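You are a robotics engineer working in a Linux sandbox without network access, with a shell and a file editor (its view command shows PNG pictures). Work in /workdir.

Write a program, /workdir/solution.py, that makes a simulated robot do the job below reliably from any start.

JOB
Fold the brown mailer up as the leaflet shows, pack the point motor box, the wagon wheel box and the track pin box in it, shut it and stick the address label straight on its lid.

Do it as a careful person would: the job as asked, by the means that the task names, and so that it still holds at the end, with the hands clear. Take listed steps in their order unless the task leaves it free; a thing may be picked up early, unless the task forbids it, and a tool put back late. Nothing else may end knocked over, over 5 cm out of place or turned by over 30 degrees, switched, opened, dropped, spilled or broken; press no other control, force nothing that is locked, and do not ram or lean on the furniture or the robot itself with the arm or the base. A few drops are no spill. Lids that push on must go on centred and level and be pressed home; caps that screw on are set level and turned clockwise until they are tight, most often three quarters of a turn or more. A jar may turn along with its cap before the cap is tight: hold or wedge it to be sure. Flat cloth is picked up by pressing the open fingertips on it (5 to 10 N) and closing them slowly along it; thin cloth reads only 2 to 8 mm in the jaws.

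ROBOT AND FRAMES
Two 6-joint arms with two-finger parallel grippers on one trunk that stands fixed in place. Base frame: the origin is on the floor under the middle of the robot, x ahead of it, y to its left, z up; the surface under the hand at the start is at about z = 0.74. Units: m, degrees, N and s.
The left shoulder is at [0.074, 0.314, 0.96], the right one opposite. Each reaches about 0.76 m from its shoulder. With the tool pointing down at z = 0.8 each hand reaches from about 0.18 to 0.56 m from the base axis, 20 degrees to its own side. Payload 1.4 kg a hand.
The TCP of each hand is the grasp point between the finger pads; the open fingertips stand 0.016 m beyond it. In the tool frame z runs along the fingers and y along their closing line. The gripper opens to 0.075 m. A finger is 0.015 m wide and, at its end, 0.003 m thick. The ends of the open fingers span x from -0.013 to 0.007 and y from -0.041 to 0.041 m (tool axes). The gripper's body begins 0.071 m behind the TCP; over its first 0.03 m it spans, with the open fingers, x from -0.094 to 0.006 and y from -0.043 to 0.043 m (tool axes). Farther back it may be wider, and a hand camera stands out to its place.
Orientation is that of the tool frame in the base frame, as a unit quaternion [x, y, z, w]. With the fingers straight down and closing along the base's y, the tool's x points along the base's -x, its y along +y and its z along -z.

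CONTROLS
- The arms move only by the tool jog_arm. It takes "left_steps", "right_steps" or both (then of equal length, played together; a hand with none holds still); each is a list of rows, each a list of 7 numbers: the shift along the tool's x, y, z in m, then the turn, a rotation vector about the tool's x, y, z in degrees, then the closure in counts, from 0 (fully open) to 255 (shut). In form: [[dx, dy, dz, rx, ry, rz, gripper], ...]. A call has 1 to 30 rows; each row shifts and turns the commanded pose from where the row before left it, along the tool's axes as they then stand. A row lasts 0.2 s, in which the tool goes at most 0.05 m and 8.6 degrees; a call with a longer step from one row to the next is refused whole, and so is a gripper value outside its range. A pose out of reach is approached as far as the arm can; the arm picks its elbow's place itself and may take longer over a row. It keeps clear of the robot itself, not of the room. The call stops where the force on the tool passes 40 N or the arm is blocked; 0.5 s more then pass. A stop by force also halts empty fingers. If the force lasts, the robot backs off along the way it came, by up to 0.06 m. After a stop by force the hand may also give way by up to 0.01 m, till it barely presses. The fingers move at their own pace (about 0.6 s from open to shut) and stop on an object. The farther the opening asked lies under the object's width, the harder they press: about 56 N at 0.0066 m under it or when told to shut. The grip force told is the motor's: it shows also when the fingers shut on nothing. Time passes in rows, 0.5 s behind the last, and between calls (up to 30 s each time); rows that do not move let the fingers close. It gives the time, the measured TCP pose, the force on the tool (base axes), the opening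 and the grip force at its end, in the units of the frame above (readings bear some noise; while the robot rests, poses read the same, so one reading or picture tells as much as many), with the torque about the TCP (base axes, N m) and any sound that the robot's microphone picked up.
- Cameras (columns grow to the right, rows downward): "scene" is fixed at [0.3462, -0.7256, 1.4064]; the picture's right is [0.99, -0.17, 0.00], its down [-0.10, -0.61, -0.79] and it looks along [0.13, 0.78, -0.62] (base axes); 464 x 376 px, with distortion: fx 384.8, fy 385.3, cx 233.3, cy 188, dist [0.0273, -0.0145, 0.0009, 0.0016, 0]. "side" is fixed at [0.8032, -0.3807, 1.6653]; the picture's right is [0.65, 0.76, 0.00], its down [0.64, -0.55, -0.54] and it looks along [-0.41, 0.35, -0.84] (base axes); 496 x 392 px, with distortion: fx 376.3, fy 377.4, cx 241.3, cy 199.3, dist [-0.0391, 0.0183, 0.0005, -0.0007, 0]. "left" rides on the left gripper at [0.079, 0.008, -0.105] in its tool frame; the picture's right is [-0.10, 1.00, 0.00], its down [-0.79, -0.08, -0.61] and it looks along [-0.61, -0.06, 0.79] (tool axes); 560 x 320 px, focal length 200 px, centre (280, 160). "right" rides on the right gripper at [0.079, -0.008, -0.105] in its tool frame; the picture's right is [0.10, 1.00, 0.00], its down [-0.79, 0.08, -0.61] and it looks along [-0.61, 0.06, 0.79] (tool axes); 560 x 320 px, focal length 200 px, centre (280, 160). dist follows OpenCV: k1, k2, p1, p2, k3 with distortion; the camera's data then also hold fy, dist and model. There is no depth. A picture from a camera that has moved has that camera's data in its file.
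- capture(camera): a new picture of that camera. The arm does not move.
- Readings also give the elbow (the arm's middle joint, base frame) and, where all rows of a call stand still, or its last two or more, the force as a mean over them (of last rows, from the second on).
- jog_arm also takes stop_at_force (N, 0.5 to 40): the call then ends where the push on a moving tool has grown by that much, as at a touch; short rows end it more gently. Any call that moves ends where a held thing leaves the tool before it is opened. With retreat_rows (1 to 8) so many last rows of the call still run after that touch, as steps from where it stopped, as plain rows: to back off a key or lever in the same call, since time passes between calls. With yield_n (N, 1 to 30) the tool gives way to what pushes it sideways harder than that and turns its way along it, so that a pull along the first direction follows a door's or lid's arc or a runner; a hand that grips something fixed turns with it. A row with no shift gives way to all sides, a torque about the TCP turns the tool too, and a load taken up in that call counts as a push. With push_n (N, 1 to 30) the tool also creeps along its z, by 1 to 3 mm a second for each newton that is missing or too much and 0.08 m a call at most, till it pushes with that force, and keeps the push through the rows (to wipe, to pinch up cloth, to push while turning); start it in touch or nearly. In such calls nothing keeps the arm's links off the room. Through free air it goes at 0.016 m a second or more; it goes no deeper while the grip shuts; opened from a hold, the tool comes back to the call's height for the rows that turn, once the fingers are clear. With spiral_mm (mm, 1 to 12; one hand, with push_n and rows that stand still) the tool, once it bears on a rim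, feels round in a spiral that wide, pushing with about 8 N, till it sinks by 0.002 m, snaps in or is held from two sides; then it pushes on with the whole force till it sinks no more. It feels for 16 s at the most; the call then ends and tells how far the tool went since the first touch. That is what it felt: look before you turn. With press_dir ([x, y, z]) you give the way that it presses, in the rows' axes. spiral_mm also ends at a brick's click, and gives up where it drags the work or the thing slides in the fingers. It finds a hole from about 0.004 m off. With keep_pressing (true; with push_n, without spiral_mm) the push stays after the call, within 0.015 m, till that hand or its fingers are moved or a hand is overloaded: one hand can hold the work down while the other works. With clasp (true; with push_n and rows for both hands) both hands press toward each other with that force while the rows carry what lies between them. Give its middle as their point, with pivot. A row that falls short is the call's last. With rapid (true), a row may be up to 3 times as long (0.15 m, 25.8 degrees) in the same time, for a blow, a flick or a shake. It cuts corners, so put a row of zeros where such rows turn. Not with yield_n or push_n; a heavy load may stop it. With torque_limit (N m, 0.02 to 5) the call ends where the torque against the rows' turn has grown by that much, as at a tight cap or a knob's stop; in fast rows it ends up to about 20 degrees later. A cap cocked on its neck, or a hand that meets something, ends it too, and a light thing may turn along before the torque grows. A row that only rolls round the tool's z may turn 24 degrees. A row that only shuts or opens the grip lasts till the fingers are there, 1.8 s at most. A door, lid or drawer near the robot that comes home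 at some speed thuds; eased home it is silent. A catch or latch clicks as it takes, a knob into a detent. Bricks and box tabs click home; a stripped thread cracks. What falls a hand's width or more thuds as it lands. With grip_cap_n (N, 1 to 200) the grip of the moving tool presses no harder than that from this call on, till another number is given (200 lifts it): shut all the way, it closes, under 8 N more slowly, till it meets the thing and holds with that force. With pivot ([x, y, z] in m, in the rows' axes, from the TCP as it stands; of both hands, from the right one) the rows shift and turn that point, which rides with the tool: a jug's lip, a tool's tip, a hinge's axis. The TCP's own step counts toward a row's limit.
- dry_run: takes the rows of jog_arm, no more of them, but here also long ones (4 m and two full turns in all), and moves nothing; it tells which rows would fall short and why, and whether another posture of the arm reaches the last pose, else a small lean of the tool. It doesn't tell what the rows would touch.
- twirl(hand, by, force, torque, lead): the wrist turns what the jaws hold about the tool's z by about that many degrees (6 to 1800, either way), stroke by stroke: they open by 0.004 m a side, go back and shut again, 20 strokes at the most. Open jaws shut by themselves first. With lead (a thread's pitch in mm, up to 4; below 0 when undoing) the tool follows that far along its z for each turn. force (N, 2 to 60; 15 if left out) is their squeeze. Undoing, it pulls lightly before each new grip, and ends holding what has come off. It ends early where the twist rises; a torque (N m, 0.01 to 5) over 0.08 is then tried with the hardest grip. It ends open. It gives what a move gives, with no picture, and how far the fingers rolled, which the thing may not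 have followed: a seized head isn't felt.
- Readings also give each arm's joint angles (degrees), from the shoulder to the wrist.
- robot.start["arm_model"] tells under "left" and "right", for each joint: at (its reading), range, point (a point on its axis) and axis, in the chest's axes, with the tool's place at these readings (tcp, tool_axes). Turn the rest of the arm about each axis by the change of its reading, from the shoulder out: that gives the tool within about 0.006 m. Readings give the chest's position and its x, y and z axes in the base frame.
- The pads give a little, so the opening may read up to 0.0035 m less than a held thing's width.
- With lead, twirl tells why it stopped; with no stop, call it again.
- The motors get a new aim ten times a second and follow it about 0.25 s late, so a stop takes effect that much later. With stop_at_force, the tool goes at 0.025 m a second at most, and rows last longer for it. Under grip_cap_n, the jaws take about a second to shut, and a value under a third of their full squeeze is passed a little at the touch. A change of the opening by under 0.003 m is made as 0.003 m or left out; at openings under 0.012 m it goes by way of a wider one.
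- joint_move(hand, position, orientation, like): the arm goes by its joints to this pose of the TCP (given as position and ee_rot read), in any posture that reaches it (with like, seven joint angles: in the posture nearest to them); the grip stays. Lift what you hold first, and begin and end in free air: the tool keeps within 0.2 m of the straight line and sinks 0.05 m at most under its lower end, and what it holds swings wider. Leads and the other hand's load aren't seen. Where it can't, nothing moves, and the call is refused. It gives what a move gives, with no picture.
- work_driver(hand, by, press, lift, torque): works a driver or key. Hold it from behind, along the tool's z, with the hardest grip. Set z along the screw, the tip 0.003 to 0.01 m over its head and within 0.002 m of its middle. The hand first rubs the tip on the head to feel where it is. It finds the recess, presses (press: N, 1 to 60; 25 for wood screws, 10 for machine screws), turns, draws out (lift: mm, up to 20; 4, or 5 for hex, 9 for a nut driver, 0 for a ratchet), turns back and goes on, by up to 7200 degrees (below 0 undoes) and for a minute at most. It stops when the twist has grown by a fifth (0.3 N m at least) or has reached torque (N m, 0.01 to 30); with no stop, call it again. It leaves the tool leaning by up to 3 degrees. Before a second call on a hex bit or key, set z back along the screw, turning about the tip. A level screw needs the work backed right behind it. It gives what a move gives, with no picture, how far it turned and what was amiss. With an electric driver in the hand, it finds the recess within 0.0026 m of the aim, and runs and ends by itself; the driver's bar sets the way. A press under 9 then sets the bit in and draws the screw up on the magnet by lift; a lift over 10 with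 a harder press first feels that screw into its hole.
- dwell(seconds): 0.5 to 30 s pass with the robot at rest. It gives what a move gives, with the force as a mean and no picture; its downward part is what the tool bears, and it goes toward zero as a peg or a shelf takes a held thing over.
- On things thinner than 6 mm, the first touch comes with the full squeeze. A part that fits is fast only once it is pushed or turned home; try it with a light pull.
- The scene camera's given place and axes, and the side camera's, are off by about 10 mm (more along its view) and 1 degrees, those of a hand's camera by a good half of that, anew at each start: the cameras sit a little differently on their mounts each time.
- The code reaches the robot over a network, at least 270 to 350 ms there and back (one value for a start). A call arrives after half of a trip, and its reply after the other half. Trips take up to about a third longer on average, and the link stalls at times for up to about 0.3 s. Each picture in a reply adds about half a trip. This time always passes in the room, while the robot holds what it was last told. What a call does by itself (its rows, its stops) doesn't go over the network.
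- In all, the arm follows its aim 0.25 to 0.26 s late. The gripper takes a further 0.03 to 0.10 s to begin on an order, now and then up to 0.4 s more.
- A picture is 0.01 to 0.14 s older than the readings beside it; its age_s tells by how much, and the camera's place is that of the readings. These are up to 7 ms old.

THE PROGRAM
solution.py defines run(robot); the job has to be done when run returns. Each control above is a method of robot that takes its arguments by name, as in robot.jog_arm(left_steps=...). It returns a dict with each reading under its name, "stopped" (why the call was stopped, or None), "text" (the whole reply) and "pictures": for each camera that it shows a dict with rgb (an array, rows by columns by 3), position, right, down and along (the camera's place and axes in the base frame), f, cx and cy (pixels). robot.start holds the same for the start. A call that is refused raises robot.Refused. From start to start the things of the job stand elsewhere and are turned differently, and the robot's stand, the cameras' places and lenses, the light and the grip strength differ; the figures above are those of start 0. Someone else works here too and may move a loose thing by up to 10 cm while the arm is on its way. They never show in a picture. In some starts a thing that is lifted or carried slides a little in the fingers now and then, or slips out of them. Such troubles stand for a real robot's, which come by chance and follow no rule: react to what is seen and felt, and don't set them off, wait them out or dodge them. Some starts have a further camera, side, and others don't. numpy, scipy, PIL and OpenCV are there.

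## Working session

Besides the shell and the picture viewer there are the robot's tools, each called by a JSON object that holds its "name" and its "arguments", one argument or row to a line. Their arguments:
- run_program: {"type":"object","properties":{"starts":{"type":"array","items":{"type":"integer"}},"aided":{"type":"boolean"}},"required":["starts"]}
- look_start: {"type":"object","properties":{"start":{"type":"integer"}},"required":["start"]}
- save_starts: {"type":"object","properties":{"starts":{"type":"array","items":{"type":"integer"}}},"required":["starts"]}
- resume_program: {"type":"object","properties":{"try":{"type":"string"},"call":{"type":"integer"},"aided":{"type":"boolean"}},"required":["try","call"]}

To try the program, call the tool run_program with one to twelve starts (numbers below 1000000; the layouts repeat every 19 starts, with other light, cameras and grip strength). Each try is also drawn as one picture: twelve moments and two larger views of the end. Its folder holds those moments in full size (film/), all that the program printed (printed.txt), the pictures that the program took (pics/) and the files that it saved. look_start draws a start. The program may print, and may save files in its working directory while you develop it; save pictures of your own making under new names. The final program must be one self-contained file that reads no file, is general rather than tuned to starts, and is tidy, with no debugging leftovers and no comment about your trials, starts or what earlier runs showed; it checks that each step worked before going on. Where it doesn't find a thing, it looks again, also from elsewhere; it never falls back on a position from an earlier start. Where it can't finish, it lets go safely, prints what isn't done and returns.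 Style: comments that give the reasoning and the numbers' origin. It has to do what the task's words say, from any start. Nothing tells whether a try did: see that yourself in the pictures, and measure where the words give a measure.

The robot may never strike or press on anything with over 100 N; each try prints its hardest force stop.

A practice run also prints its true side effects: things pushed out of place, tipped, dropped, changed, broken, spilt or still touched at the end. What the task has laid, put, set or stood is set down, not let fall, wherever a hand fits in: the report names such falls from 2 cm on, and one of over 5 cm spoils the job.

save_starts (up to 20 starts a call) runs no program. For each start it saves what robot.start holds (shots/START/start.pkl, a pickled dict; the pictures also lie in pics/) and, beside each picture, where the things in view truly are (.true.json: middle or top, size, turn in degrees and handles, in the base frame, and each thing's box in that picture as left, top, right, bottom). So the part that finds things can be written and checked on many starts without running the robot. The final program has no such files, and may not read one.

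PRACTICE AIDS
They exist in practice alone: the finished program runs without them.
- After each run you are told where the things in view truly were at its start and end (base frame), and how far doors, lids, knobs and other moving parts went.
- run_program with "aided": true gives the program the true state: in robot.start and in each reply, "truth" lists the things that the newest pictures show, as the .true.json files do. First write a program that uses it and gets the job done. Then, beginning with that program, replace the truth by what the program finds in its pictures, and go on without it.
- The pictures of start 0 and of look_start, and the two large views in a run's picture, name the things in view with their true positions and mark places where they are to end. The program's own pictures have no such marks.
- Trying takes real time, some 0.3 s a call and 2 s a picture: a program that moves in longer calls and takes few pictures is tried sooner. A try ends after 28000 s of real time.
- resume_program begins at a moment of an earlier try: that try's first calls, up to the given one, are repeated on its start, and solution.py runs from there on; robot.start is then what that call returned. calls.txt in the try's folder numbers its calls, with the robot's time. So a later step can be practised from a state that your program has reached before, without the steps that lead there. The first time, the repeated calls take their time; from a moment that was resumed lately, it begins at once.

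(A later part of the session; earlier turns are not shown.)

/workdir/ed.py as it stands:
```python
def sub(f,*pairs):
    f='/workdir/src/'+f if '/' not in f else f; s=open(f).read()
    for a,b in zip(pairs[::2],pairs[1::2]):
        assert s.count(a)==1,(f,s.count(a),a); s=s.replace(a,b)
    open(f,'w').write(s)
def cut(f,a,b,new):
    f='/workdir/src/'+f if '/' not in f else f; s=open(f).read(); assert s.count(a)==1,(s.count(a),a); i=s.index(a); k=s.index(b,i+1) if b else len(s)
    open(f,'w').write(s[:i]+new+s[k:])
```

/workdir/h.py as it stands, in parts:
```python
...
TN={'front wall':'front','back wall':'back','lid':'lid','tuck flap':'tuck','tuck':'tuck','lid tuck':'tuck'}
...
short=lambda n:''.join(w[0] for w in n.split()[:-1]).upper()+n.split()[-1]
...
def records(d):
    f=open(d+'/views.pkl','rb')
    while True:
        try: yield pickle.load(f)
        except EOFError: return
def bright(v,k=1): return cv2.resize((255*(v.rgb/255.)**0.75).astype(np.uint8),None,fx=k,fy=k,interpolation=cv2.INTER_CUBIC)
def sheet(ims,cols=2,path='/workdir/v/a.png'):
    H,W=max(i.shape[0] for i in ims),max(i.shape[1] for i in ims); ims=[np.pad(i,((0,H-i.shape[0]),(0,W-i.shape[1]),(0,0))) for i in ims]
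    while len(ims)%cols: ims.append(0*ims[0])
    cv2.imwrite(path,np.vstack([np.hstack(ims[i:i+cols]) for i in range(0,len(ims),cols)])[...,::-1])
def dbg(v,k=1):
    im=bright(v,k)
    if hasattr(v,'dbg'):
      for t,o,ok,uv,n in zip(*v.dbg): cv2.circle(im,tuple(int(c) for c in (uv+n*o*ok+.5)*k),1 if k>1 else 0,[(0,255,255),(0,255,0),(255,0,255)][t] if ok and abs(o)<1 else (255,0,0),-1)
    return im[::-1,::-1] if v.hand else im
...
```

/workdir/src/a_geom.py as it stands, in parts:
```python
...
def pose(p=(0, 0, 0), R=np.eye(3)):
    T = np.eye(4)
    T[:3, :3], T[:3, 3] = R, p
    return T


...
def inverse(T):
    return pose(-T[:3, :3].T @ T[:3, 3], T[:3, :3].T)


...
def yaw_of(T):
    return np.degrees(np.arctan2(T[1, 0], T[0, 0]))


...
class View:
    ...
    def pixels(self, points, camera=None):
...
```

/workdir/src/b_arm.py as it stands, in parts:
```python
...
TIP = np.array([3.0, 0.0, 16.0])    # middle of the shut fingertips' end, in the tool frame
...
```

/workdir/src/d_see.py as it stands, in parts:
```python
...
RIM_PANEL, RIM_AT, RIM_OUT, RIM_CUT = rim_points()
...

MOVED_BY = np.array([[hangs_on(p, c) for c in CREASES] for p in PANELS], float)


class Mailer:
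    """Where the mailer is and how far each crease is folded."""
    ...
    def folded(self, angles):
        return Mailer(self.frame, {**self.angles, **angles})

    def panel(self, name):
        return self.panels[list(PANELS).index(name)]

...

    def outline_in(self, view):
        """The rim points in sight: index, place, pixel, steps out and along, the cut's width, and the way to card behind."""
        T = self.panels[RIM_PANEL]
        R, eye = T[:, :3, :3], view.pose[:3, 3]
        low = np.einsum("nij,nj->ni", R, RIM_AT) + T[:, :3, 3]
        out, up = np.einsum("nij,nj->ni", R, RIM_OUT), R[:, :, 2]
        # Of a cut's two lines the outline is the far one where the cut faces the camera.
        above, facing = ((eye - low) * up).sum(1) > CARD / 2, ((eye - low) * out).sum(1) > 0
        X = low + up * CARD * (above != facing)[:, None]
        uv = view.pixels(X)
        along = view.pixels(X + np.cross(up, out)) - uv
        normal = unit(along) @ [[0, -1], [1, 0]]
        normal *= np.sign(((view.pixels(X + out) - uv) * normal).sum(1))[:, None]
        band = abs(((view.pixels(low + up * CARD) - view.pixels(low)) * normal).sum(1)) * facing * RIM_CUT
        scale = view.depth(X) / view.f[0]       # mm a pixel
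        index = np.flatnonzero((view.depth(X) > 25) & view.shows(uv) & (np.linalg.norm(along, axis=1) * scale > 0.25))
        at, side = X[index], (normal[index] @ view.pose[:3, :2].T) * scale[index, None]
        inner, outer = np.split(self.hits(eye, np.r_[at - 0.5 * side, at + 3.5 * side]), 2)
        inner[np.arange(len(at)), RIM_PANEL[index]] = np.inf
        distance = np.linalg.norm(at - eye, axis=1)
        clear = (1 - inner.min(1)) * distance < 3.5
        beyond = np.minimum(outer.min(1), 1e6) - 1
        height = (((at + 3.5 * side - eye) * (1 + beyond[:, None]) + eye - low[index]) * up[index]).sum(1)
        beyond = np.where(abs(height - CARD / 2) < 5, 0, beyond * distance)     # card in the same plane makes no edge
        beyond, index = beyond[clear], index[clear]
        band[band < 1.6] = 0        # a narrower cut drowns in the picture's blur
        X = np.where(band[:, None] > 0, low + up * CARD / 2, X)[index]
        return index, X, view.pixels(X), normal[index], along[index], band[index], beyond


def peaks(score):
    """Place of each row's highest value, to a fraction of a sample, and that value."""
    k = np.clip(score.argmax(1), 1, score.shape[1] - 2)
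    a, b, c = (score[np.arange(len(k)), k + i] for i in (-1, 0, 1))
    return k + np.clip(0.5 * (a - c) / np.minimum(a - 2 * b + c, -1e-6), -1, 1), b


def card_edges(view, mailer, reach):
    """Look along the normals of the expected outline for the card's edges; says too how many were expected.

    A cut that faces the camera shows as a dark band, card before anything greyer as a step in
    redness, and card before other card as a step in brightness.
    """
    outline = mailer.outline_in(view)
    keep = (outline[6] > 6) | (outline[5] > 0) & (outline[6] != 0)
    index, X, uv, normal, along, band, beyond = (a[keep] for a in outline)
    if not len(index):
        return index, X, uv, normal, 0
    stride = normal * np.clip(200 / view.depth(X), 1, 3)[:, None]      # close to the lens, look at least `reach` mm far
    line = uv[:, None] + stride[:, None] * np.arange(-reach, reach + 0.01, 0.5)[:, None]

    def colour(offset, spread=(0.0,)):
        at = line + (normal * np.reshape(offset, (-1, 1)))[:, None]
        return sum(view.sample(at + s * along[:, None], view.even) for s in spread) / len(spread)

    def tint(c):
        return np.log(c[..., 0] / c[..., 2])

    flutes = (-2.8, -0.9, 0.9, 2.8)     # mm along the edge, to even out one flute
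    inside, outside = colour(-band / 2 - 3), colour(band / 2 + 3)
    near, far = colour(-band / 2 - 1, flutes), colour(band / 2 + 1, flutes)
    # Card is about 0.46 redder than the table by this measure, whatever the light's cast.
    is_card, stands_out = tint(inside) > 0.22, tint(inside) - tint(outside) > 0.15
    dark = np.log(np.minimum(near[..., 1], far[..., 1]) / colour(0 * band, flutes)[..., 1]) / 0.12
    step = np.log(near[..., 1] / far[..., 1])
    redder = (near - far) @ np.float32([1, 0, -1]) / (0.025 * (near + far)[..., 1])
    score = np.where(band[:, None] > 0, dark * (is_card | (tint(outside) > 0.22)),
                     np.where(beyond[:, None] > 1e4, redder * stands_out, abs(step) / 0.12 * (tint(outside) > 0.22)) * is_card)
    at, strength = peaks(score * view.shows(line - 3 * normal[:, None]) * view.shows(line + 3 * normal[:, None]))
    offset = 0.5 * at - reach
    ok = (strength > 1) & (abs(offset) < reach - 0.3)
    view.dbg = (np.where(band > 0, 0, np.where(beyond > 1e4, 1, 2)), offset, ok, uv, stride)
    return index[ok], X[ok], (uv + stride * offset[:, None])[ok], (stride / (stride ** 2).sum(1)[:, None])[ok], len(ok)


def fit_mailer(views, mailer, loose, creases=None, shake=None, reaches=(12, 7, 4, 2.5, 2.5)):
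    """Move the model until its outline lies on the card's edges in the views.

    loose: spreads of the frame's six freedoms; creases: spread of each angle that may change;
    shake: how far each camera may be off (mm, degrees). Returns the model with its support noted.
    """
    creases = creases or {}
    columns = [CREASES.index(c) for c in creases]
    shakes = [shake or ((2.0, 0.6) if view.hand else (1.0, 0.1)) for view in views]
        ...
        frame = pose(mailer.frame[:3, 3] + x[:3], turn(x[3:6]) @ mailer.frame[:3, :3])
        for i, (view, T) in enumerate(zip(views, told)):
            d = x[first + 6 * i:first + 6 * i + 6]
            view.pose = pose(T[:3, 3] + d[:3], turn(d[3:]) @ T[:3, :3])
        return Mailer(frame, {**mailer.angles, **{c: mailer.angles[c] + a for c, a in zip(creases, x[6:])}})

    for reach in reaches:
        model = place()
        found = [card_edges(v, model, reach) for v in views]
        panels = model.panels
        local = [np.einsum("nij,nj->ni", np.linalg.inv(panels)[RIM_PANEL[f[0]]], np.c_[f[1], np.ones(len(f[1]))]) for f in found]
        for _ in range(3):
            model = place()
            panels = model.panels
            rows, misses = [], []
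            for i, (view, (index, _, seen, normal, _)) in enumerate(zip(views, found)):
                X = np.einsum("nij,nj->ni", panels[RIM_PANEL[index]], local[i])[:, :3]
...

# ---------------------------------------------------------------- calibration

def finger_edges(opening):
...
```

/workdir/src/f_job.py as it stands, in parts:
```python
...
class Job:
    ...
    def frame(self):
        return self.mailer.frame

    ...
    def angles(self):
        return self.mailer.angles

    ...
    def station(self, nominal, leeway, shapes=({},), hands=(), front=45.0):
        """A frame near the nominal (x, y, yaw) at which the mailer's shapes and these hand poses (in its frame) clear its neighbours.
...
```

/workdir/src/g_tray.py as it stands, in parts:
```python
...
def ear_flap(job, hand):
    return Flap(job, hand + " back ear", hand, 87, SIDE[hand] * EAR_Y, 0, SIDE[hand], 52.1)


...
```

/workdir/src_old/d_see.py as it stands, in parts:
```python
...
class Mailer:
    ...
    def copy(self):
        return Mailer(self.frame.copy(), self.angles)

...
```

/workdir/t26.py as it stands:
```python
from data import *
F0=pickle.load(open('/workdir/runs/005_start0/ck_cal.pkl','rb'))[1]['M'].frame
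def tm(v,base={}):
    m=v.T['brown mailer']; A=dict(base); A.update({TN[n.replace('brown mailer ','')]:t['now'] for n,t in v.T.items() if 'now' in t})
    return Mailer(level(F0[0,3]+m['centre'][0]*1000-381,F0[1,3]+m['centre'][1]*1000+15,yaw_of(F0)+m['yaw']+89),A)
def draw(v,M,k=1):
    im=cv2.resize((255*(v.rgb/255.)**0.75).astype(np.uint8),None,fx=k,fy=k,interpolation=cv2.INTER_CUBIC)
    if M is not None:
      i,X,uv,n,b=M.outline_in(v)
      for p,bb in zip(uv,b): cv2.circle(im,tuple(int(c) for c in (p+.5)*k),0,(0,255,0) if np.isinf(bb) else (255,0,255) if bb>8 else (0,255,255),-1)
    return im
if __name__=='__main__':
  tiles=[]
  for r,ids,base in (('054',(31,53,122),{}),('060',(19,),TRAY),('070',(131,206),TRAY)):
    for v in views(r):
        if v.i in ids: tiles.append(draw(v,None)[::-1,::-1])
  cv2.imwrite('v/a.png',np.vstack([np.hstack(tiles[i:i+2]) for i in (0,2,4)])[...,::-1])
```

```bash
cd /workdir && cat > t31.py <<'E'
import os; os.environ['OPENBLAS_NUM_THREADS']='1'
import sys
from h import *
d,n=sys.argv[1],int(sys.argv[2])
recs=list(records(d))
for i,r in enumerate(recs):
    if r[0]=='see' and r[1]<n: last=i
_,n0,m,(first,creases,a,k)=recs[last]
vs=[]
for r in recs[last+1:]:
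    if r[0]!='view' or r[1]>n: break
    vs.append(r[2]); T=r[3]
guesses=a[0] if a else k.get('guesses',({},))
loose={**{c:1.5 for c in CREASES if m.panel(c)[2,2]<.999},**dict.fromkeys(creases,15)}
fits=[]
for g in guesses:
    f=fit_mailer(vs,Mailer(m.frame,{**m.angles,**g}),(6,6,0,0,0,3),loose); fits.append(f)
    print(g,{c:round(f.angles[c]) for c in creases},f.met,round(f.share,2),round(f.score),{c:round(f.doubt[c],1) for c in creases})
g=guesses[int(np.argmax([f.score for f in fits]))]
f=fit_mailer(vs,Mailer(m.frame,{**m.angles,**g}),(6,6,0,0,0,3),loose)
sheet([dbg(v,2) for v in vs],1 if len(vs)<3 else 2)
E
python3 t31.py runs/074_start19 102
```

```text
{'left back ear': 0} {'left back ear': 0} 312 0.87 186 {'left back ear': np.float64(15.0)}
{'left back ear': 8} {'left back ear': 8} 316 0.86 188 {'left back ear': np.float64(15.0)}
{'left back ear': 30} {'left back ear': 30} 320 0.86 189 {'left back ear': np.float64(15.0)}
{'left back ear': 55} {'left back ear': 55} 322 0.86 191 {'left back ear': np.float64(15.0)}
{'left back ear': 80} {'left back ear': 75} 332 0.9 202 {'left back ear': np.float64(1.1)}
{'left back ear': 88} {'left back ear': 75} 332 0.9 202 {'left back ear': np.float64(1.1)}
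{'left back ear': 88} {'left back ear': 75} 332 0.9 202 {'left back ear': np.float64(1.1)}
```

View /workdir/v/a.png

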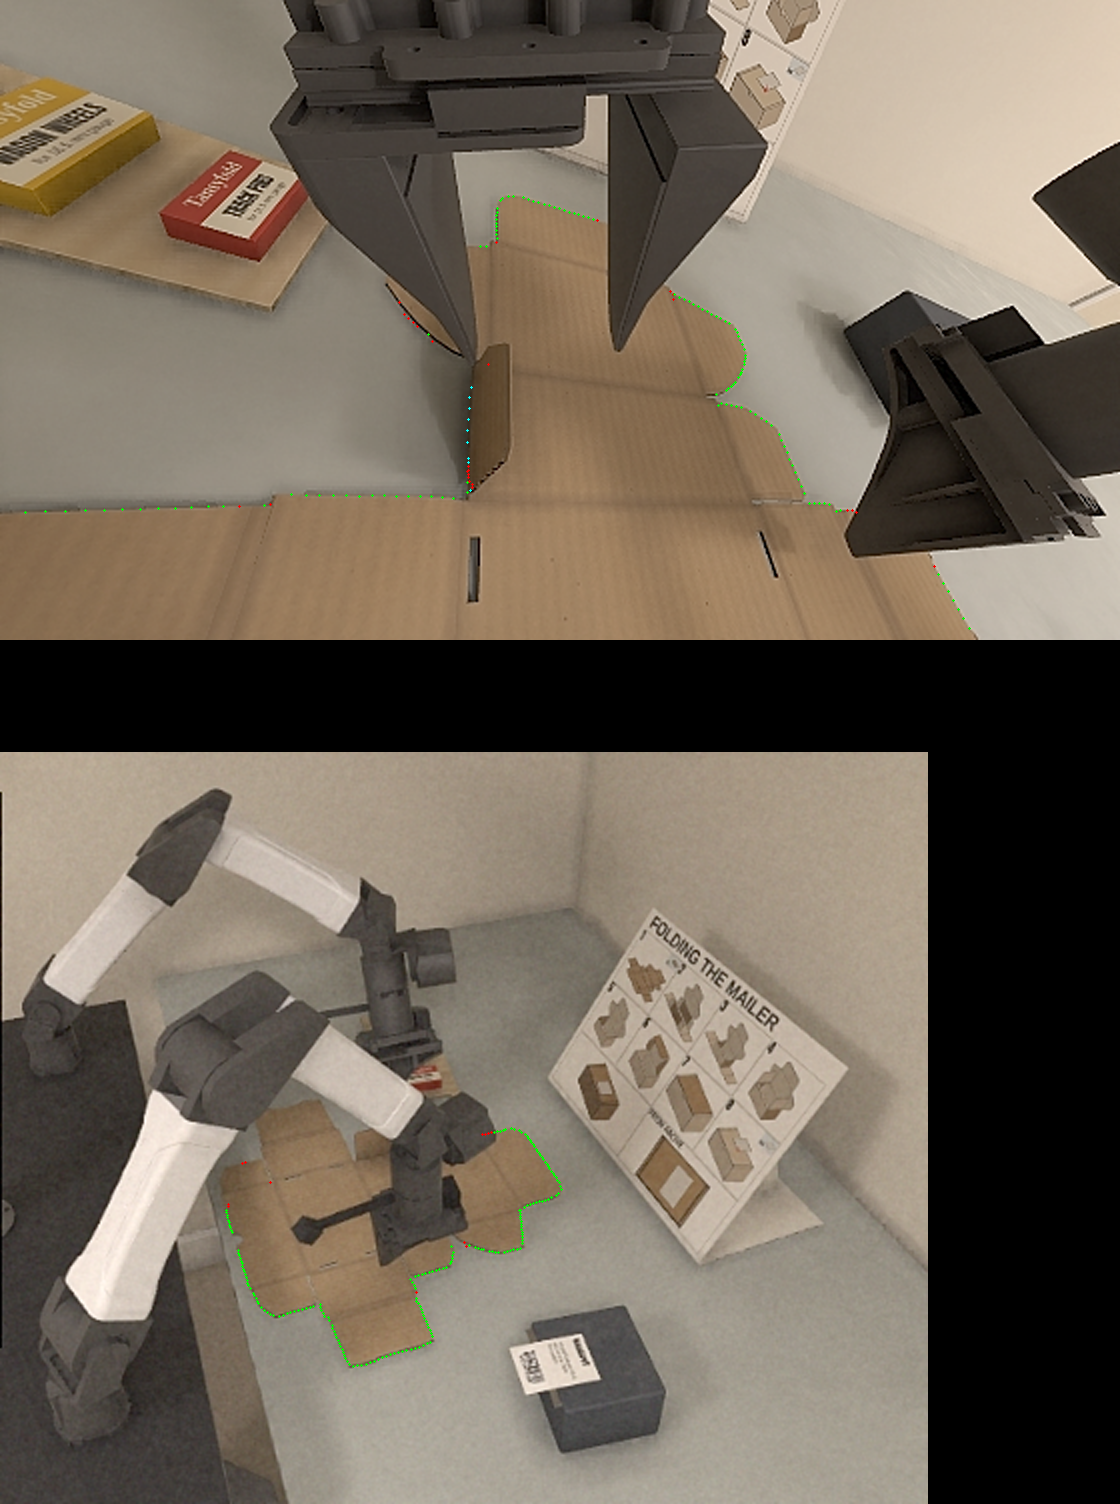

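```bash
cd /workdir && cat t27.py; cat ed.py; sed -n 215,282p src/d_see.py
```

```text
from t26 import *
EARS={'left back ear':89,'right back ear':89}
B2={**EARS,'back':37,'front':88,'left front ear':90,'right front ear':90}
BASE={'049':EARS,'054':{**EARS,'back':35},'057':{**B2,'back':90},'058':{**B2,'back':90,'left outer':90,'left top':85,'left inner':95},'060':TRAY,'070':TRAY}
def groups(r):
    g=[]
    for v in views(r):
        if g and v.i>g[-1].i+1: yield g; g=[]
        g.append(v)
    yield g
def dbg(v,k=1):
    im=cv2.resize((255*(v.rgb/255.)**0.75).astype(np.uint8),None,fx=k,fy=k,interpolation=cv2.INTER_CUBIC)
    for t,o,ok,uv,n in zip(*v.dbg): cv2.circle(im,tuple(int(c) for c in (uv+n*o*ok+.5)*k),1 if k>1 else 0,[(0,255,255),(0,255,0),(255,0,255)][t] if ok and abs(o)<1 else (255,0,0),-1)
    return im
if __name__=='__main__':
  dice=np.random.default_rng(0); tiles=[]; stat=[]; E=[]; D=[]
  for r in BASE:
    for g in groups(r):
        T=tm(g[-1],BASE[r]); loose={n:8 for n,a in T.angles.items() if abs(a)>3}
        M=Mailer(T.frame@level(*dice.normal(0,(2,2,.8)),0),{n:a+dice.normal(0,4)*(n in loose) for n,a in T.angles.items()})
        t0=time.time(); f=fit_mailer(g,M,(4,4,0,0,0,2),loose,shake=(2,.5))
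        d=gap(T.frame,f.frame); err={n:f.angles[n]-T.angles[n] for n in loose if f.doubt[n]<2.5}
        for v in g:
            if hasattr(v,'dbg'): stat.append(np.c_[v.dbg[:3]])
        bad=' '.join(f"{n.replace('left ','L').replace('right ','R')}={T.angles[n]:.0f}{e:+.0f}" for n,e in err.items() if abs(e)>3)
        E.extend(err.values()); D.append(np.r_[d[[0,1,5]],f.share])
        if f.share<.42 and f.met: print(r,g[0].i,'+'.join(v.name[:2] for v in g),d[[0,1,5]],f'{f.share:.2f} {f.met} n{len(err)}',bad)
        if (r,g[0].i) in (('054',31),('054',53),('054',122),('060',19),('070',131),('070',206)): tiles.append(dbg(g[0])[::-1,::-1])
  S=np.vstack(stat)
  for t in range(3): m=S[:,0]==t; ok=m&(S[:,2]>0); print(t,m.sum(),ok.sum()/m.sum(),np.percentile(S[ok,1],[10,25,50,75,90]))
  print(len(E),np.percentile(np.abs(E),[50,80,95]),np.percentile(np.abs(D),[10,50,90],axis=0).round(2).tolist())
  cv2.imwrite('v/a.png',np.vstack([np.hstack(tiles[i:i+2]) for i in (0,2,4)])[...,::-1])
def sub(f,*pairs):
    f='/workdir/src/'+f if '/' not in f else f; s=open(f).read()
    for a,b in zip(pairs[::2],pairs[1::2]):
        assert s.count(a)==1,(f,s.count(a),a); s=s.replace(a,b)
    open(f,'w').write(s)
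def cut(f,a,b,new):
    f='/workdir/src/'+f if '/' not in f else f; s=open(f).read(); assert s.count(a)==1,(s.count(a),a); i=s.index(a); k=s.index(b,i+1) if b else len(s)
    open(f,'w').write(s[:i]+new+s[k:])
        lines.append((view, X, normal * np.sign((normal * way).sum(1))[:, None]))

    def contrast(view, uv, normal):
        return view.sample(uv + 0.75 * normal)[..., 0] - view.sample(uv - 0.75 * normal)[..., 0]

    grid = np.stack(np.meshgrid(*[np.arange(-16.5, 17, 1.5)] * 3), -1).reshape(-1, 3)
    score = sum(np.tanh(contrast(v, v.pixels(X - grid[:, None], arm.lens), n) / 20).sum(1) for v, X, n in lines[:3])
    offset = grid[score.argmax()]
    for reach in (3, 2, 1.5):
        steps, rows, misses = np.arange(-reach, reach + 0.01, 0.25), [], []
        for view, X, normal in lines:
            uv, J = slopes(lambda d: view.pixels(X - d, arm.lens), offset)
            at, strength = peaks(contrast(view, uv[:, None] + normal[:, None] * steps[:, None], normal[:, None]))
            rows.append(np.einsum("ni,nij->nj", normal, J)[strength > 15])
            misses.append((0.25 * at - reach)[strength > 15])
        J, miss = np.vstack(rows), np.concatenate(misses)
        weight = 1 / (1 + (3 * miss / reach) ** 2)
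        offset = offset + np.linalg.solve(J.T @ (J * weight[:, None]) + 0.01 * np.eye(3), J.T @ (weight * miss))
    return offset


def sight(view, mailer):
    """The camera's pose in the flat blank's frame and its covariance, or None where the fit is poor."""
    told = view.pose
    for x, y in ((0, 0), (5, 0), (-5, 0), (0, 5), (0, -5)):     # the camera may point 6 degrees off
        view.pose = told @ shift((0, 0, 0, x, y, 0))
        fit = fit_mailer([view], mailer, np.zeros(6), shake=(20, 4), reaches=(22, 14, 14, 8, 4, 2.5, 2.5))
        view.pose = told
        if fit.met > 60 and fit.share > 0.62:
            return view, inverse(mailer.frame) @ fit.cameras[0], np.linalg.inv(fit.information[6:, 6:])
    return None


def calibrate(rig, sights, frame):
    """Fit the blank's place and the errors of arms and fixed cameras to all sightings of the blank."""
    fingers = {h: finger_offset(a, [s[0] for s in sights if s[0].hand == h]) for h, a in rig.arms.items()}
    spread = np.r_[ERROR_SPREAD, ERROR_SPREAD, 50, 50, 10]
    expected = np.zeros(len(spread))
    for i, hand in enumerate(HANDS):
        expected[24 * i + 18:24 * i + 21], spread[24 * i + 18:24 * i + 21] = fingers[hand], 0.3
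    mine = [s for s in sights if s[0].hand]
    weights = [rig.arms[s[0].hand].weight(s[0].q) for s in mine]
    play = np.diag(np.r_[0.8, 0.8, 0.5, 0.15, 0.15, 0.15] ** 2)     # backlash and the readings' rounding
    scales = [np.linalg.inv(np.linalg.cholesky(s[2] + play)) for s in mine]

    def misses(x):
        out = []
        for (view, seen, _), weight, scale in zip(mine, weights, scales):
            arm, e = rig.arms[view.hand], x[24 * HANDS.index(view.hand):][:24]
            out.append(scale @ gap(arm.true(view.q, e, weight) @ view.rest @ arm.mount(e), frame @ level(*x[48:], 0) @ seen))
        return np.array(out)

    x = expected.copy()
    for round_ in range(4):
        miss, J = slopes(misses, x)
        trust = np.repeat(1 / (1 + (miss ** 2).sum(1) / 20) if round_ else np.ones(len(miss)), 6)
        J = J.reshape(-1, len(x))
        x -= np.linalg.solve(J.T @ (J * trust[:, None]) + np.diag(spread ** -2),
                             J.T @ (trust * miss.ravel()) + (x - expected) / spread ** 2)
    for i, hand in enumerate(HANDS):
        rig.arms[hand].errors = x[24 * i:24 * i + 24]
    frame = frame @ level(*x[48:], 0)
    for view, seen, _ in sights:
        if not view.hand:
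            d = inverse(view.told) @ frame @ seen
            rig.fixed[view.name] = np.r_[d[:3, 3], turn_of(d)]
    rig.dbg = np.sqrt((miss ** 2).mean(1))
    return frame
```

```bash
cd /workdir && cat src/d2_things.py
```

```text
# ---------------------------------------------------------------- seeing the other things

def marks(points, facing, weight):
    """Rows of a template: a point, the side that it is seen from, and whether the thing's look is expected there."""
    points = np.reshape(points, (-1, 3))
    return np.c_[points, np.broadcast_to(facing, points.shape), np.broadcast_to(weight, len(points))]


def slab_marks(length, width, height, depths, middle=0.0):
    """Template of a block whose top is at z = 0: points just inside and outside its outline, at several depths."""
    rows = []
    for out, half, span in (((1, 0, 0), length, width), ((-1, 0, 0), length, width),
                            ((0, 1, 0), width, length), ((0, -1, 0), width, length)):
        out = np.array(out, float)
        edge = out * half / 2 + np.outer(np.linspace(-0.42, 0.42, 7), np.cross(UP, out) * span) + (middle, 0, 0)
        for d in depths:
            # The outline runs along the foot of a side that faces the camera, and along the top of the others.
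            rows += [marks(edge - d * out, UP, 1), marks(edge + d * out, -out, -1),
                     marks(edge + d * out - height * UP, out, -1), marks(edge - (height - min(d, height / 2)) * UP, out, 1)]
    return np.vstack(rows)


def masked(view, mailer, panels):
    """The view with these panels of the mailer counted as hidden."""
    view = copy(view)
    view.hidden = view.hidden.copy()
    for name in panels:
        cover(view, carry(mailer.panel(name), SLABS[name].pieces[0]))
    return view


def ramp(x, width):
    return np.clip(x / width, -1, 1).astype(np.float32)


def brown(view):
    """Card is 0.46 redder than blue by the table's measure, the board 0.3; the dark and the boxes are left out."""
    return ramp(np.minimum.reduce([view.red - view.blue - 0.2, 0.6 - view.red, view.light + 1.6]), 0.12)


class Thing:
    """A thing that is found by its look; its frame lies in the middle of its top unless said otherwise."""

    def __init__(self, name, likeness, template, solid, top, region, yaws, size=None):
        self.name, self.likeness, self.template, self.solid, self.size = name, likeness, template, Solid(solid), size
        self.top, self.region, self.yaws, self.frame = top, region, yaws, None

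    def agreement(self, views, images, places, template):
        """For places (x, y, yaw, z): how much speaks for each in the views, and how much was in sight to judge by."""
        c, s = cosd(places[:, 2:3]), sind(places[:, 2:3])
        X, facing = (np.stack([c * x - s * y, s * x + c * y, z + 0 * c], -1) for x, y, z in (template.T[:3], template.T[3:6]))
        X += places[:, None, [0, 1, 3]]
        score, support = np.zeros((2, len(places)))
        for view, image in zip(views, images):
            uv = view.pixels(X)
            seen = view.shows(uv) & (view.depth(X) > 25) & (((view.pose[:3, 3] - X) * facing).sum(-1) > 0)
            seen = seen * np.minimum(view.f[0] / np.maximum(view.depth(X), 25), 1.2) ** 2     # a near view tells more
            score += (seen * view.sample(uv, image)) @ template[:, 6]
            support += seen @ abs(template[:, 6])
        return score, support

    def climb(self, views, images, place, steps, rounds):
        """Step to the best neighbouring place, with steps that halve whenever none is better."""
        moves = np.unique(np.stack(np.meshgrid(*[(-1, 0, 1)] * 4), -1).reshape(-1, 4) * steps, axis=0)
        for _ in range(4 * rounds):
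            score, support = self.agreement(views, images, place + moves, self.template)
            best = score.argmax()
            place = place + moves[best]
            if not moves[best].any():
                moves, rounds = moves / 2, rounds - 1
                if not rounds:
                    break
        return score[best], support[best], place

    def places(self, views):
        """The likeliest frames in the thing's whole region."""
        images = [self.likeness(v) for v in views]
        x0, x1, y0, y1 = self.region
        spots = block(range(x0, x1, 10), range(y0, y1, 10), [0]) @ np.eye(3, 4) + (0, 0, 0, self.top)
        if self.size:       # where nothing of the right look is near, there is no need to try
            ring = marks(block((-14, 0, 14), (-14, 0, 14), [0]), UP, 1)
            score, support = self.agreement(views, images, spots, ring)
            spots = spots[score > -0.6 * support]
        places = (spots[::1 if self.size else 3, None] + np.outer(self.yaws, (0, 0, 1, 0))).reshape(-1, 4)
        few = self.template[::1 + len(self.template) // 70]
        score = np.concatenate([[]] + [self.agreement(views, images, places[i:i + 3000], few)[0] for i in range(0, len(places), 3000)])
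        seeds = []
        for place in places[np.argsort(-score)[:400]]:
            if len(seeds) < 8 and all(np.linalg.norm(place - seed) > 22 for seed in seeds):
                seeds.append(place)
        return [level(*seed) for seed in seeds]

    def find(self, views, near=None, rise=0.0, least=0.45):
        """Look near a frame, or else all over; with `rise` the height is sought too. Says if it was seen."""
        images = [self.likeness(v) for v in views]
        tries = [self.climb(views, images, np.r_[T[:2, 3], yaw_of(T), T[2, 3]], (6, 6, 6, 0), 1)
                 for T in (self.places(views) if near is None else [near])]
        if not tries:
            return False
        score, support, place = self.climb(views, images, max(tries, key=lambda t: t[0])[2], (3, 3, 3, rise), 5)
        self.quality = score / max(support, 0.05 * abs(self.template[:, 6]).sum())
        if self.quality > least:
            self.frame = level(*place)
        return self.quality > least


def box(name, size, likeness):
    """A box has one colour, but for a white band along the right half of its top."""
    length, width, height = size
    template = slab_marks(*size, (1, 3, 7))
    template[(template[:, 5] > 0) & (template[:, 1] < 0.1 * width), 6] = 0
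    band = block(np.linspace(-0.4, 0.4, 7) * length, (-0.3 * width, -0.05 * width), [0])
    template = np.r_[template[template[:, 6] != 0], marks(band, UP, -1), marks(band * (1, -1, 1) + (0, 0.1 * width, 0), UP, 1)]
    return Thing(name, likeness, template, [block((-length / 2, length / 2), (-width / 2, width / 2), (-height, 0))],
                 TABLE + BOARD + height, (150, 830, -330, 660), range(0, 360, 20), size)


BOARD = 6.0         # thickness of the board that the boxes lie on
FEEDER = 75.0       # height of the label's feeder


def other_things():
    """The boxes, largest first, the label on its feeder, the board and the leaflet; measures are from pictures."""
    boxes = [box("point motor box", (85, 50, 17), lambda v: ramp(np.minimum(-0.1 - v.red, 0.3 - abs(v.blue)), 0.08)),
             box("wagon wheel box", (75, 45, 16), lambda v: ramp(np.minimum(-0.3 - v.blue - v.red, 0.55 - v.red), 0.2)),
             box("track pin box", (60, 40, 16), lambda v: ramp(v.red + 0.3 * v.blue - 0.4, 0.25))]
    # The white label's last 24 mm stand out over the near edge of the dark feeder.
    label = slab_marks(80, 60, 0, (0.7, 2, 6))
    label = np.r_[label[(label[:, 0] > -8) & ((label[:, 6] < 0) | (label[:, 5] > 0))],
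                  marks(block((0, 30, 60, 90), (-48, 48), [0]), UP, -3), marks(block((60, 90), (-20, 20), [0]), UP, -3)]
    label = Thing("label", lambda v: ramp(np.exp(v.light) - 0.95, 0.5), label,
                  [block((-16, 102), (-60, 60), (-FEEDER, 0)), block((-41, 0), (-31, 31), (-2, 1))],
                  TABLE + FEEDER, (230, 680, -620, -120), range(-60, 61, 10), (80, 60, 0))
    board = Thing("board", lambda v: ramp(np.maximum(v.red - v.blue - 0.15, -0.15 - v.red), 0.1), slab_marks(110, 240, BOARD, (3, 10)),
                  [block((-55, 55), (-120, 120), (-BOARD, 0))], TABLE + BOARD, (200, 780, 130, 600), range(0, 180, 10), (110, 240, BOARD))
    # The leaflet's frame is the middle of its foot; it leans at 60 degrees and has ten dark pictures in three rows.
    slope = turn((0, -60, 0))
    pictures = np.r_[block((140, 225), (-153, -52, 52, 153), [0]), block([55], (-85, 102), [0]), block([55], (-145, 80), [0])]
    paper = np.r_[block((188, 115), (-195, -98, 4, 104, 200), [0]), block((20, 55), (-190, -20, 25, 185), [0])]
    sheet = np.r_[marks(pictures @ slope.T, slope[:, 2], -1.5), marks(paper @ slope.T, slope[:, 2], 1)]
    leaflet = Thing("leaflet", lambda v: ramp(v.light - cv2.blur(v.light, (41, 41)), 0.15), sheet,
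                    [np.r_[block((0, 165), (-212, 212), [0]), block([155], (-212, 212), [268])]], TABLE, (540, 950, -250, 250), range(-30, 31, 6))
    return boxes, label, board, leaflet


def mailer_thing(mailer):
    """The mailer in its present shape as a thing to look for: it is brown all over."""
    flat = block(range(-120, 310, 16), range(-232, 240, 16), [CARD])
    points = np.vstack([carry(T, flat[covers(name, flat[:, :2])]) for name, T in unfold(mailer.angles).items()])
    return Thing("mailer", brown, marks(points, UP, 1), SLABS["floor"].pieces, TABLE, (180, 600, -250, 250), range(-45, 46, 5), (1, 1, 1))
```

```bash
cd /workdir && cp -r src/* src_old/ && cat > e1.py <<'E'
from ed import *
sub('d_see.py',
'''    def outline_in(self, view):
        """The rim points in sight: index, place, pixel, steps out and along, the cut's width, and the way to card behind."""
        T = self.panels[RIM_PANEL]
        R, eye = T[:, :3, :3], view.pose[:3, 3]
        low = np.einsum("nij,nj->ni", R, RIM_AT) + T[:, :3, 3]
        out, up = np.einsum("nij,nj->ni", R, RIM_OUT), R[:, :, 2]
''','''    def outline_in(self, view, panels):
        """These panels' rim points in sight: index, place, pixel, steps out and along, the cut's width, and the way to card behind."""
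        rim = np.flatnonzero(panels[RIM_PANEL])
        T = self.panels[RIM_PANEL[rim]]
        R, eye = T[:, :3, :3], view.pose[:3, 3]
        low = np.einsum("nij,nj->ni", R, RIM_AT[rim]) + T[:, :3, 3]
        out, up = np.einsum("nij,nj->ni", R, RIM_OUT[rim]), R[:, :, 2]
''',
"* facing * RIM_CUT\n","* facing * RIM_CUT[rim]\n",
"RIM_PANEL[index]] = np.inf","RIM_PANEL[rim[index]]] = np.inf",
"        return index, X, view.pixels(X), normal[index]","        return rim[index], X, view.pixels(X), normal[index]",
"def card_edges(view, mailer, reach):","def card_edges(view, mailer, reach, panels):",
"mailer.outline_in(view)","mailer.outline_in(view, panels)",
"reaches=(12, 7, 4, 2.5, 2.5)):","reaches=(12, 7, 4, 2.5, 2.5), only=WHOLE):",
"card_edges(v, model, reach) for","card_edges(v, model, reach, only) for",
"for p in PANELS], float)\n","for p in PANELS], float)\nWHOLE = np.ones(len(PANELS), bool)\n",
'''# ---------------------------------------------------------------- calibration
''','''def moved_by(creases):
    return MOVED_BY[:, [CREASES.index(c) for c in creases]].any(1)


def support(views, mailer, panels):
    """Edges found where these panels have them, less a part of those expected."""
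    total = 0.0
    for view in views:
        _, X, seen, normal, expected = card_edges(view, mailer, 3, panels)
        total += (1 / (1 + (((seen - view.pixels(X)) * normal).sum(1) / 1.2) ** 2)).sum() - 0.3 * expected
    return total


def measure(views, mailer, ranges):
    """Fit the mailer's place, and the angles of the creases whose ranges are given, parents first.

    A fit that only slides downhill takes a wall's foot for its top, so each range is tried from end
    to end, once the rest of the mailer has shown exactly how the cameras stand.
    """
    views, names = [copy(view) for view in views], list(ranges)
    loose = {c: 1.5 for c in CREASES if mailer.panel(c)[2, 2] < 0.999 and c not in ranges}
    fit = fit_mailer(views, mailer, (6, 6, 0, 0, 0, 3), loose, only=~moved_by(names))
    if not ranges:
        return fit
    for view, found in zip(views, fit.cameras):
        view.pose = found
    leads = {}
    for i, name in enumerate(names):
        panels = moved_by([name]) & ~moved_by(names[i + 1:])
        angles = np.arange(ranges[name][0], ranges[name][1] + 0.1, 1 if panels.sum() > 3 or np.ptp(ranges[name]) < 30 else 2)
        scores = np.array([support(views, fit.folded({name: a}), panels) for a in angles])
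        best = angles[scores.argmax()]
        leads[name] = scores.max() - max([0, *scores[abs(angles - best) > 7]])
        fit = fit.folded({name: best})
    fit = fit_mailer(views, fit, (1, 1, 0, 0, 0, 0.5), {**loose, **dict.fromkeys(names, 3)}, (0.7, 0.2), (4, 2.5, 2.5))
    fit.leads = leads
    return fit


# ---------------------------------------------------------------- calibration
''')
E
python3 e1.py; cat > t32.py <<'E'
import os; os.environ['OPENBLAS_NUM_THREADS']='1'
import sys
from h import *
def sees(d):
    cur=None
    for r in records(d):
        if r[0]=='see':
            if cur: yield cur
            cur=[r[1],r[2],r[3],[],None]
        elif cur and r[1]==cur[0]+len(cur[3])+1: cur[3].append(r[2]); cur[4]=r[3]
    if cur: yield cur
if __name__=='__main__':
  for d in sorted(glob.glob(sys.argv[1])):
    out=[]
    for n,m,(first,creases,a,k),vs,T in sees(d):
        if not creases or not vs: continue
        A={TN[x]:t['now'] for x,t in T.items() if 'now' in t and x in TN and t['n']>n}
        R={c:(-4,20) if len(vs)==4 and 'ear' in c else (-4,60) if c=='back' else (-50,20) if 'front ear' in c else (-4,110) for c in creases}
        t0=time.time(); f=measure(vs,m,R)
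        out.append(' '.join(f"{short(c)}={f.angles[c]:.0f}/{A.get(c,-99):.0f}(l{f.leads[c]:.0f},d{f.doubt[c]:.1f})" for c in creases)+f" {len(vs)}v {time.time()-t0:.0f}s")
    print(d[-11:],' | '.join(out))
E
python3 t32.py 'runs/074_*'
```

```text
074_start19 LBear=9/10(l19,d1.3) 4v 1s | LBear=92/93(l2,d1.8) 2v 0s | LBear=78/101(l1,d0.8) 2v 0s | LBear=79/103(l2,d0.8) 2v 0s | LBear=79/104(l3,d0.8) 2v 0s | LBear=103/104(l3,d0.9) 2v 0s | LBear=79/104(l6,d0.7) 2v 0s
074_start25 LBear=8/9(l14,d1.3) 4v 0s | LBear=90/91(l7,d1.1) 2v 0s | RBear=8/9(l9,d1.5) 4v 0s | RBear=91/91(l10,d0.8) 2v 0s | back=30/30(l126,d0.6) 2v 1s | back=30/30(l22,d0.7) 1v 0s | back=-1/-99(l141,d0.8) 3v 1s | back=-0/31(l18,d0.3) 1v 0s | back=35/36(l116,d0.6) 2v 1s
074_start29 LBear=9/10(l12,d1.5) 4v 0s | LBear=94/94(l10,d1.7) 2v 0s | RBear=8/9(l17,d1.3) 4v 1s | RBear=94/94(l1,d1.1) 2v 0s | back=24/24(l86,d0.6) 2v 1s | back=23/24(l13,d0.8) 1v 0s | back=36/37(l82,d0.7) 2v 1s | front=12/11(l52,d1.0) 4v 1s | front=87/-99(l-29,d1.4) LFear=9/-1(l-18,d3.0) RFear=13/-1(l-13,d2.5) 4v 1s | front=87/-99(l-29,d1.4) LFear=9/-1(l-18,d3.0) RFear=13/-1(l-13,d2.4) 4v 1s | front=87/-99(l-29,d1.4) LFear=5/-1(l-19,d3.0) RFear=13/-1(l-12,d2.4) 4v 1s | front=87/-99(l-29,d1.4) LFear=5/-1(l-19,d3.0) RFear=13/-1(l-11,d2.4) 4v 1s | front=87/-99(l-28,d1.4) LFear=5/-1(l-19,d3.0) RFear=13/-1(l-12,d2.4) 4v 1s | front=87/-99(l-28,d1.4) LFear=5/-1(l-19,d3.0) RFear=13/-1(l-12,d2.4) 4v 1s
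074_start36 LBear=6/6(l17,d1.2) 2v 0s | LBear=5/6(l17,d1.2) 2v 0s | LBear=5/6(l17,d1.2) 2v 0s | LBear=6/6(l17,d1.2) 2v 0s | LBear=6/6(l17,d1.2) 2v 0s | LBear=6/6(l17,d1.2) 2v 0s
```

```bash
cd /workdir && cat > e1.py <<'E'
from ed import *
cut('d_see.py',"    near, far = colour(-band / 2 - 1","    at, strength = peaks(score *",'''    face, cut, near, far = (colour(offset, flutes) for offset in (-band / 2 - 1, 0 * band, band / 2 - 1, band / 2 + 1))
    # Card is about 0.46 redder than the table by this measure, whatever the light's cast.
    is_card, on_card = tint(inside) > 0.22, tint(outside) > 0.22
    dark = np.log(np.minimum(face[..., 1], far[..., 1]) / cut[..., 1]) / 0.12 * (band[:, None] > 0) * (is_card | on_card)
    step = abs(np.log(near[..., 1] / far[..., 1])) / 0.12 * on_card
    redder = (near - far) @ np.float32([1, 0, -1]) / (0.025 * (near + far)[..., 1]) * (tint(inside) - tint(outside) > 0.15)
    border = np.where(beyond[:, None] > 1e4, redder, step * (beyond[:, None] > 6)) * is_card
    score = np.where(dark.max(1, keepdims=True) > 2.5, dark, np.maximum(dark, border))
''')
E
python3 e1.py; python3 t32.py 'runs/074_*' | cut -c1-420; python3 t27.py | tail -5
```

```text
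074_start19 LBear=9/10(l19,d1.3) 4v 1s | LBear=92/93(l19,d0.7) 2v 0s | LBear=100/101(l17,d0.7) 2v 0s | LBear=102/103(l14,d0.7) 2v 0s | LBear=102/104(l13,d0.8) 2v 0s | LBear=103/104(l13,d0.8) 2v 0s | LBear=103/104(l11,d0.7) 2v 0s
074_start25 LBear=8/9(l14,d1.3) 4v 1s | LBear=89/91(l16,d0.7) 2v 0s | RBear=8/9(l9,d1.5) 4v 0s | RBear=92/91(l13,d0.7) 2v 0s | back=30/30(l127,d0.6) 2v 1s | back=30/30(l21,d0.7) 1v 0s | back=-1/-99(l141,d0.8) 3v 1s | back=-0/31(l19,d0.3) 1v 0s | back=35/36(l117,d0.6) 2v 1s
074_start29 LBear=9/10(l11,d1.5) 4v 1s | LBear=93/94(l25,d0.7) 2v 0s | RBear=8/9(l17,d1.3) 4v 1s | RBear=91/94(l12,d0.7) 2v 0s | back=24/24(l92,d0.6) 2v 1s | back=23/24(l17,d0.8) 1v 0s | back=36/37(l84,d0.7) 2v 1s | front=12/11(l50,d1.0) 4v 1s | front=87/-99(l-29,d1.4) LFear=9/-1(l-18,d3.0) RFear=13/-1(l-13,d2.5) 4v 1s | front=87/-99(l-29,d1.4) LFear=9/-1(l-18,d3.0) RFear=13/-1(l-13,d2.4) 4v 1s | front=87/-99(l-29,d1
074_start36 LBear=6/6(l17,d1.2) 2v 0s | LBear=5/6(l17,d1.2) 2v 0s | LBear=5/6(l17,d1.2) 2v 0s | LBear=6/6(l17,d1.2) 2v 0s | LBear=6/6(l17,d1.2) 2v 0s | LBear=6/6(l17,d1.2) 2v 0s
070 179 le+si [-4.3 -1.3  0.3] 0.40 91 n3 back=91+6 tuck=72+3 Louter=90+6
0 4645 0.881162540365985 [-1.  -0.4  0.   0.3  0.7]
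1 21991 0.9183302260015461 [-0.4 -0.2 -0.   0.2  0.7]
2 4161 0.7625570776255708 [-0.9 -0.3 -0.   0.3  1. ]
505 [0.9 2.4 5.7] [[0.1, 0.3, 0.09, 0.66], [0.91, 0.94, 0.44, 0.82], [2.2, 2.21, 0.97, 0.91]]
```

```bash
cd /workdir && cat > pv.py <<'E'
"""pv RUN_DIR n1,n2,... [camera] [cols]: first picture of that camera at or after each call"""
import sys
from h import *
ims=[]
for spec in sys.argv[1].split('+'):
    d,ns=spec.split(':'); vs=[r[2] for r in records('runs/'+d.replace('_','_start')) if r[0]=='view']
    for n in ns.split(','):
        cam={'s':'scene','d':'side','l':'left','r':'right'}[n[-1]]; v=next(v for v in vs if v.n>=int(n[:-1]) and v.name==cam)
        im=bright(v); im=im[::-1,::-1].copy() if v.hand else im; cv2.putText(im,f'{d} {v.n}',(5,15),0,.5,(0,0,255),1); ims.append(im)
sheet(ims,int(sys.argv[2]) if len(sys.argv)>2 else 3)
E
python3 pv.py 074_25:1s,60s,85r+074_36:1s,68r,96s; python3 - <<'E'
from h import *
for d in ('25','36'):
    n,job,T=pickle.load(open(f'runs/074_start{d}/ck_cal.pkl','rb'))
    print(job.edge,[(t.name[:5],t.frame[:2,3].round(),round(yaw_of(t.frame))) for t in (job.label,job.board,job.leaflet)])
    nips = [(ear_flap(job, hand).key(58, 0, 28, 0, TIP + (0, k * 27, 0)), 55) for hand, k in SIDE.items()]
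    nips = [(inverse(job.frame) @ T, w) for T, w in nips]
    G=job.station((345, 0, 0), (25, 45, 7), hands=nips); print(G[:2,3],yaw_of(G))
E
sed -n 12,22p runs/074_start36/log.txt | cut -c1-150
```

```text
121.8680625188943 [('label', array([ 377., -431.]), 22), ('board', array([382., 333.]), 126), ('leafl', array([665.,  43.]), -12)]
[307.5 -45. ] 0.0
313.82327947390604 [('label', array([ 540., -408.]), -25), ('board', array([550., 276.]), 114), ('leafl', array([ 831., -129.]), -9)]
[357.5 -11.2] 3.5000000000000004
   touch right 2.3 [ 0. -1.  7.]
[83] check 1v 0.96/238 moved[ 8.7 -0.7  0. ] e[ 0. 12.  1.]  
[86] approach 1v 0.93/137  e[ 1. 12.  1.]  
   STOP 93 stopped in row 6 (left hand): the force on the tool passed its limit at 45 N (the readings are from after the 
  !! folding the left back ear panel: the move was stopped: stopped in row 6 (left hand): the force on the tool passed its limit at 45 N (the readings
[98] check 2v 0.96/558 moved[14.5 -5.1 -4.3] e[ 0. 11.  2.]  LBear=5/6
[100] approach 1v 0.93/121  e[ 0. 10.  2.]  
   touch right 4.1 [-1. -2. 16.]
[108] approach 1v 0.93/170 moved[ 0.9  2.8 -0.2] e[ 1. 12.  2.]  
  !! folding the left back ear panel: the left hand cannot reach [477.  33. 754.], by 9 mm
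[125] check 2v 0.96/557  e[ 1. 12.  2.]  LBear=5/6
```

View /workdir/v/a.png

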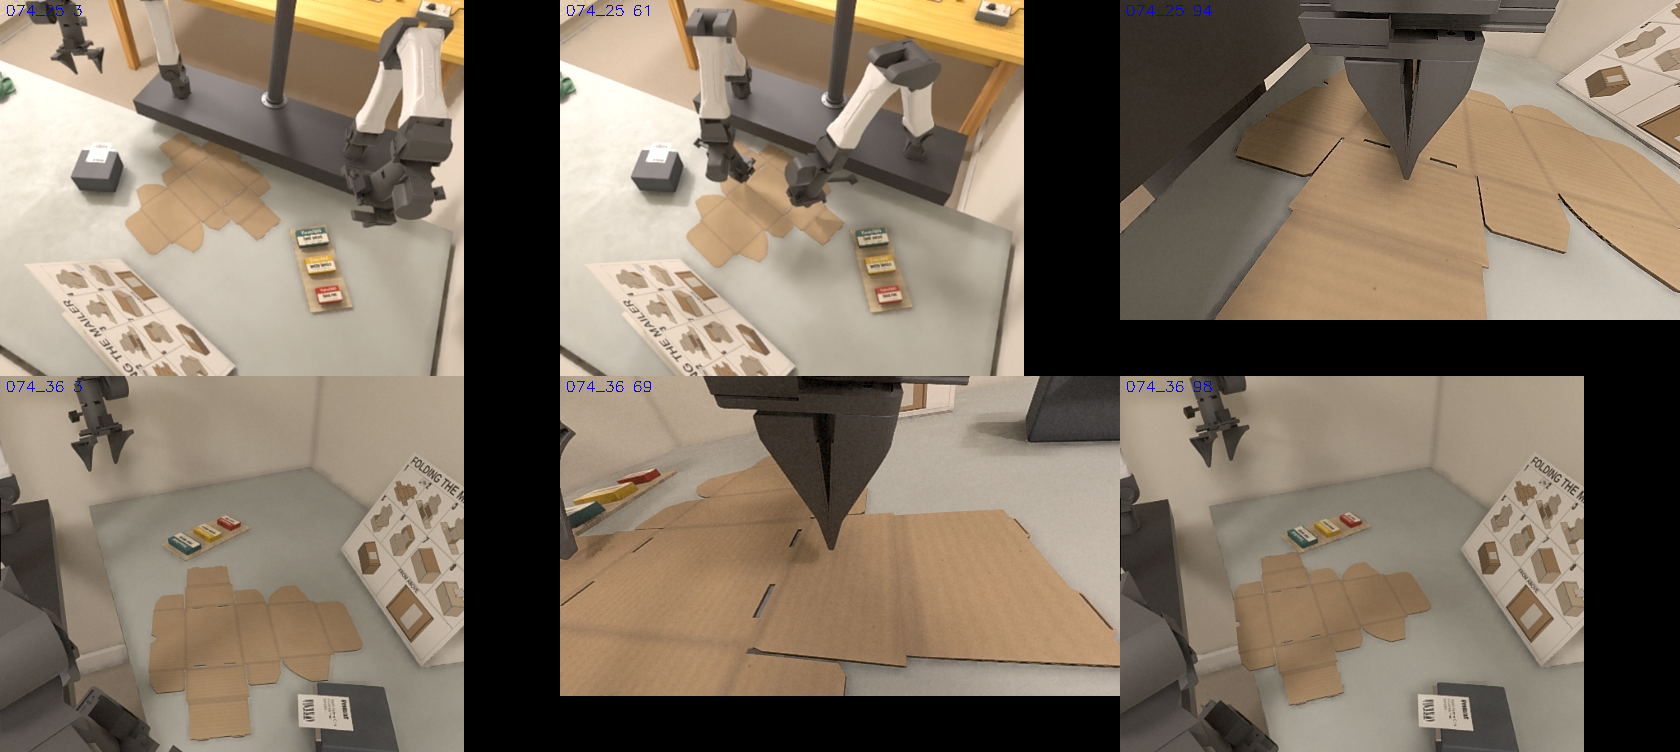

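```bash
cd /workdir && sed -n 250,256p runs/074_start25/calls.txt | cut -c1-420; sed -n 1,200p ops.py | grep -n "^def " | tr '\n' ' '
```

```text
250 377.7 s jog_arm
251 379.0 s jog_arm
252 382.4 s jog_arm
253 385.0 s jog_arm
254 386.0 s jog_arm
255 389.1 s jog_arm
256 390.1 s jog_arm
5:def tight(r,lim=12): return ' '.join(f'{k}={v:.0f}' for k,v in sorted(r.items(),key=lambda x:x[1]) if v<lim) 115:def nip(s,h,G,k,r,top=26,w=75,N=24,N1=14,pitch=0,verbose=False,back=.4,zlow=-1,over=1,name=None): 140:def fold_path(G,k,r,a0,top,w,l0,l1,pitch): 148:def fold(s,h,G,k,r,a0,top=170,w=50,wait=1,f=2,l0=35,l1=0,pitch=(0,0),verbose=()): 164:def ear_grip(s,h,back,pitch,at=(104,36),ear=90): 168:def wall_stroke(s,h,a0,a1,a2,p1,at=(95,36),grip=True,down=1.0): 178:def curl_keys(s,h,top=162,hgt=38,r=52.1,pitch=42): 183:def curl(s,h,**kw): 189:def chain_at(h,a,t,r,X,z=1.5): 192:def side_lift(s,h,X=-15,l=32,w=30,pitch=18,top=90): 
```

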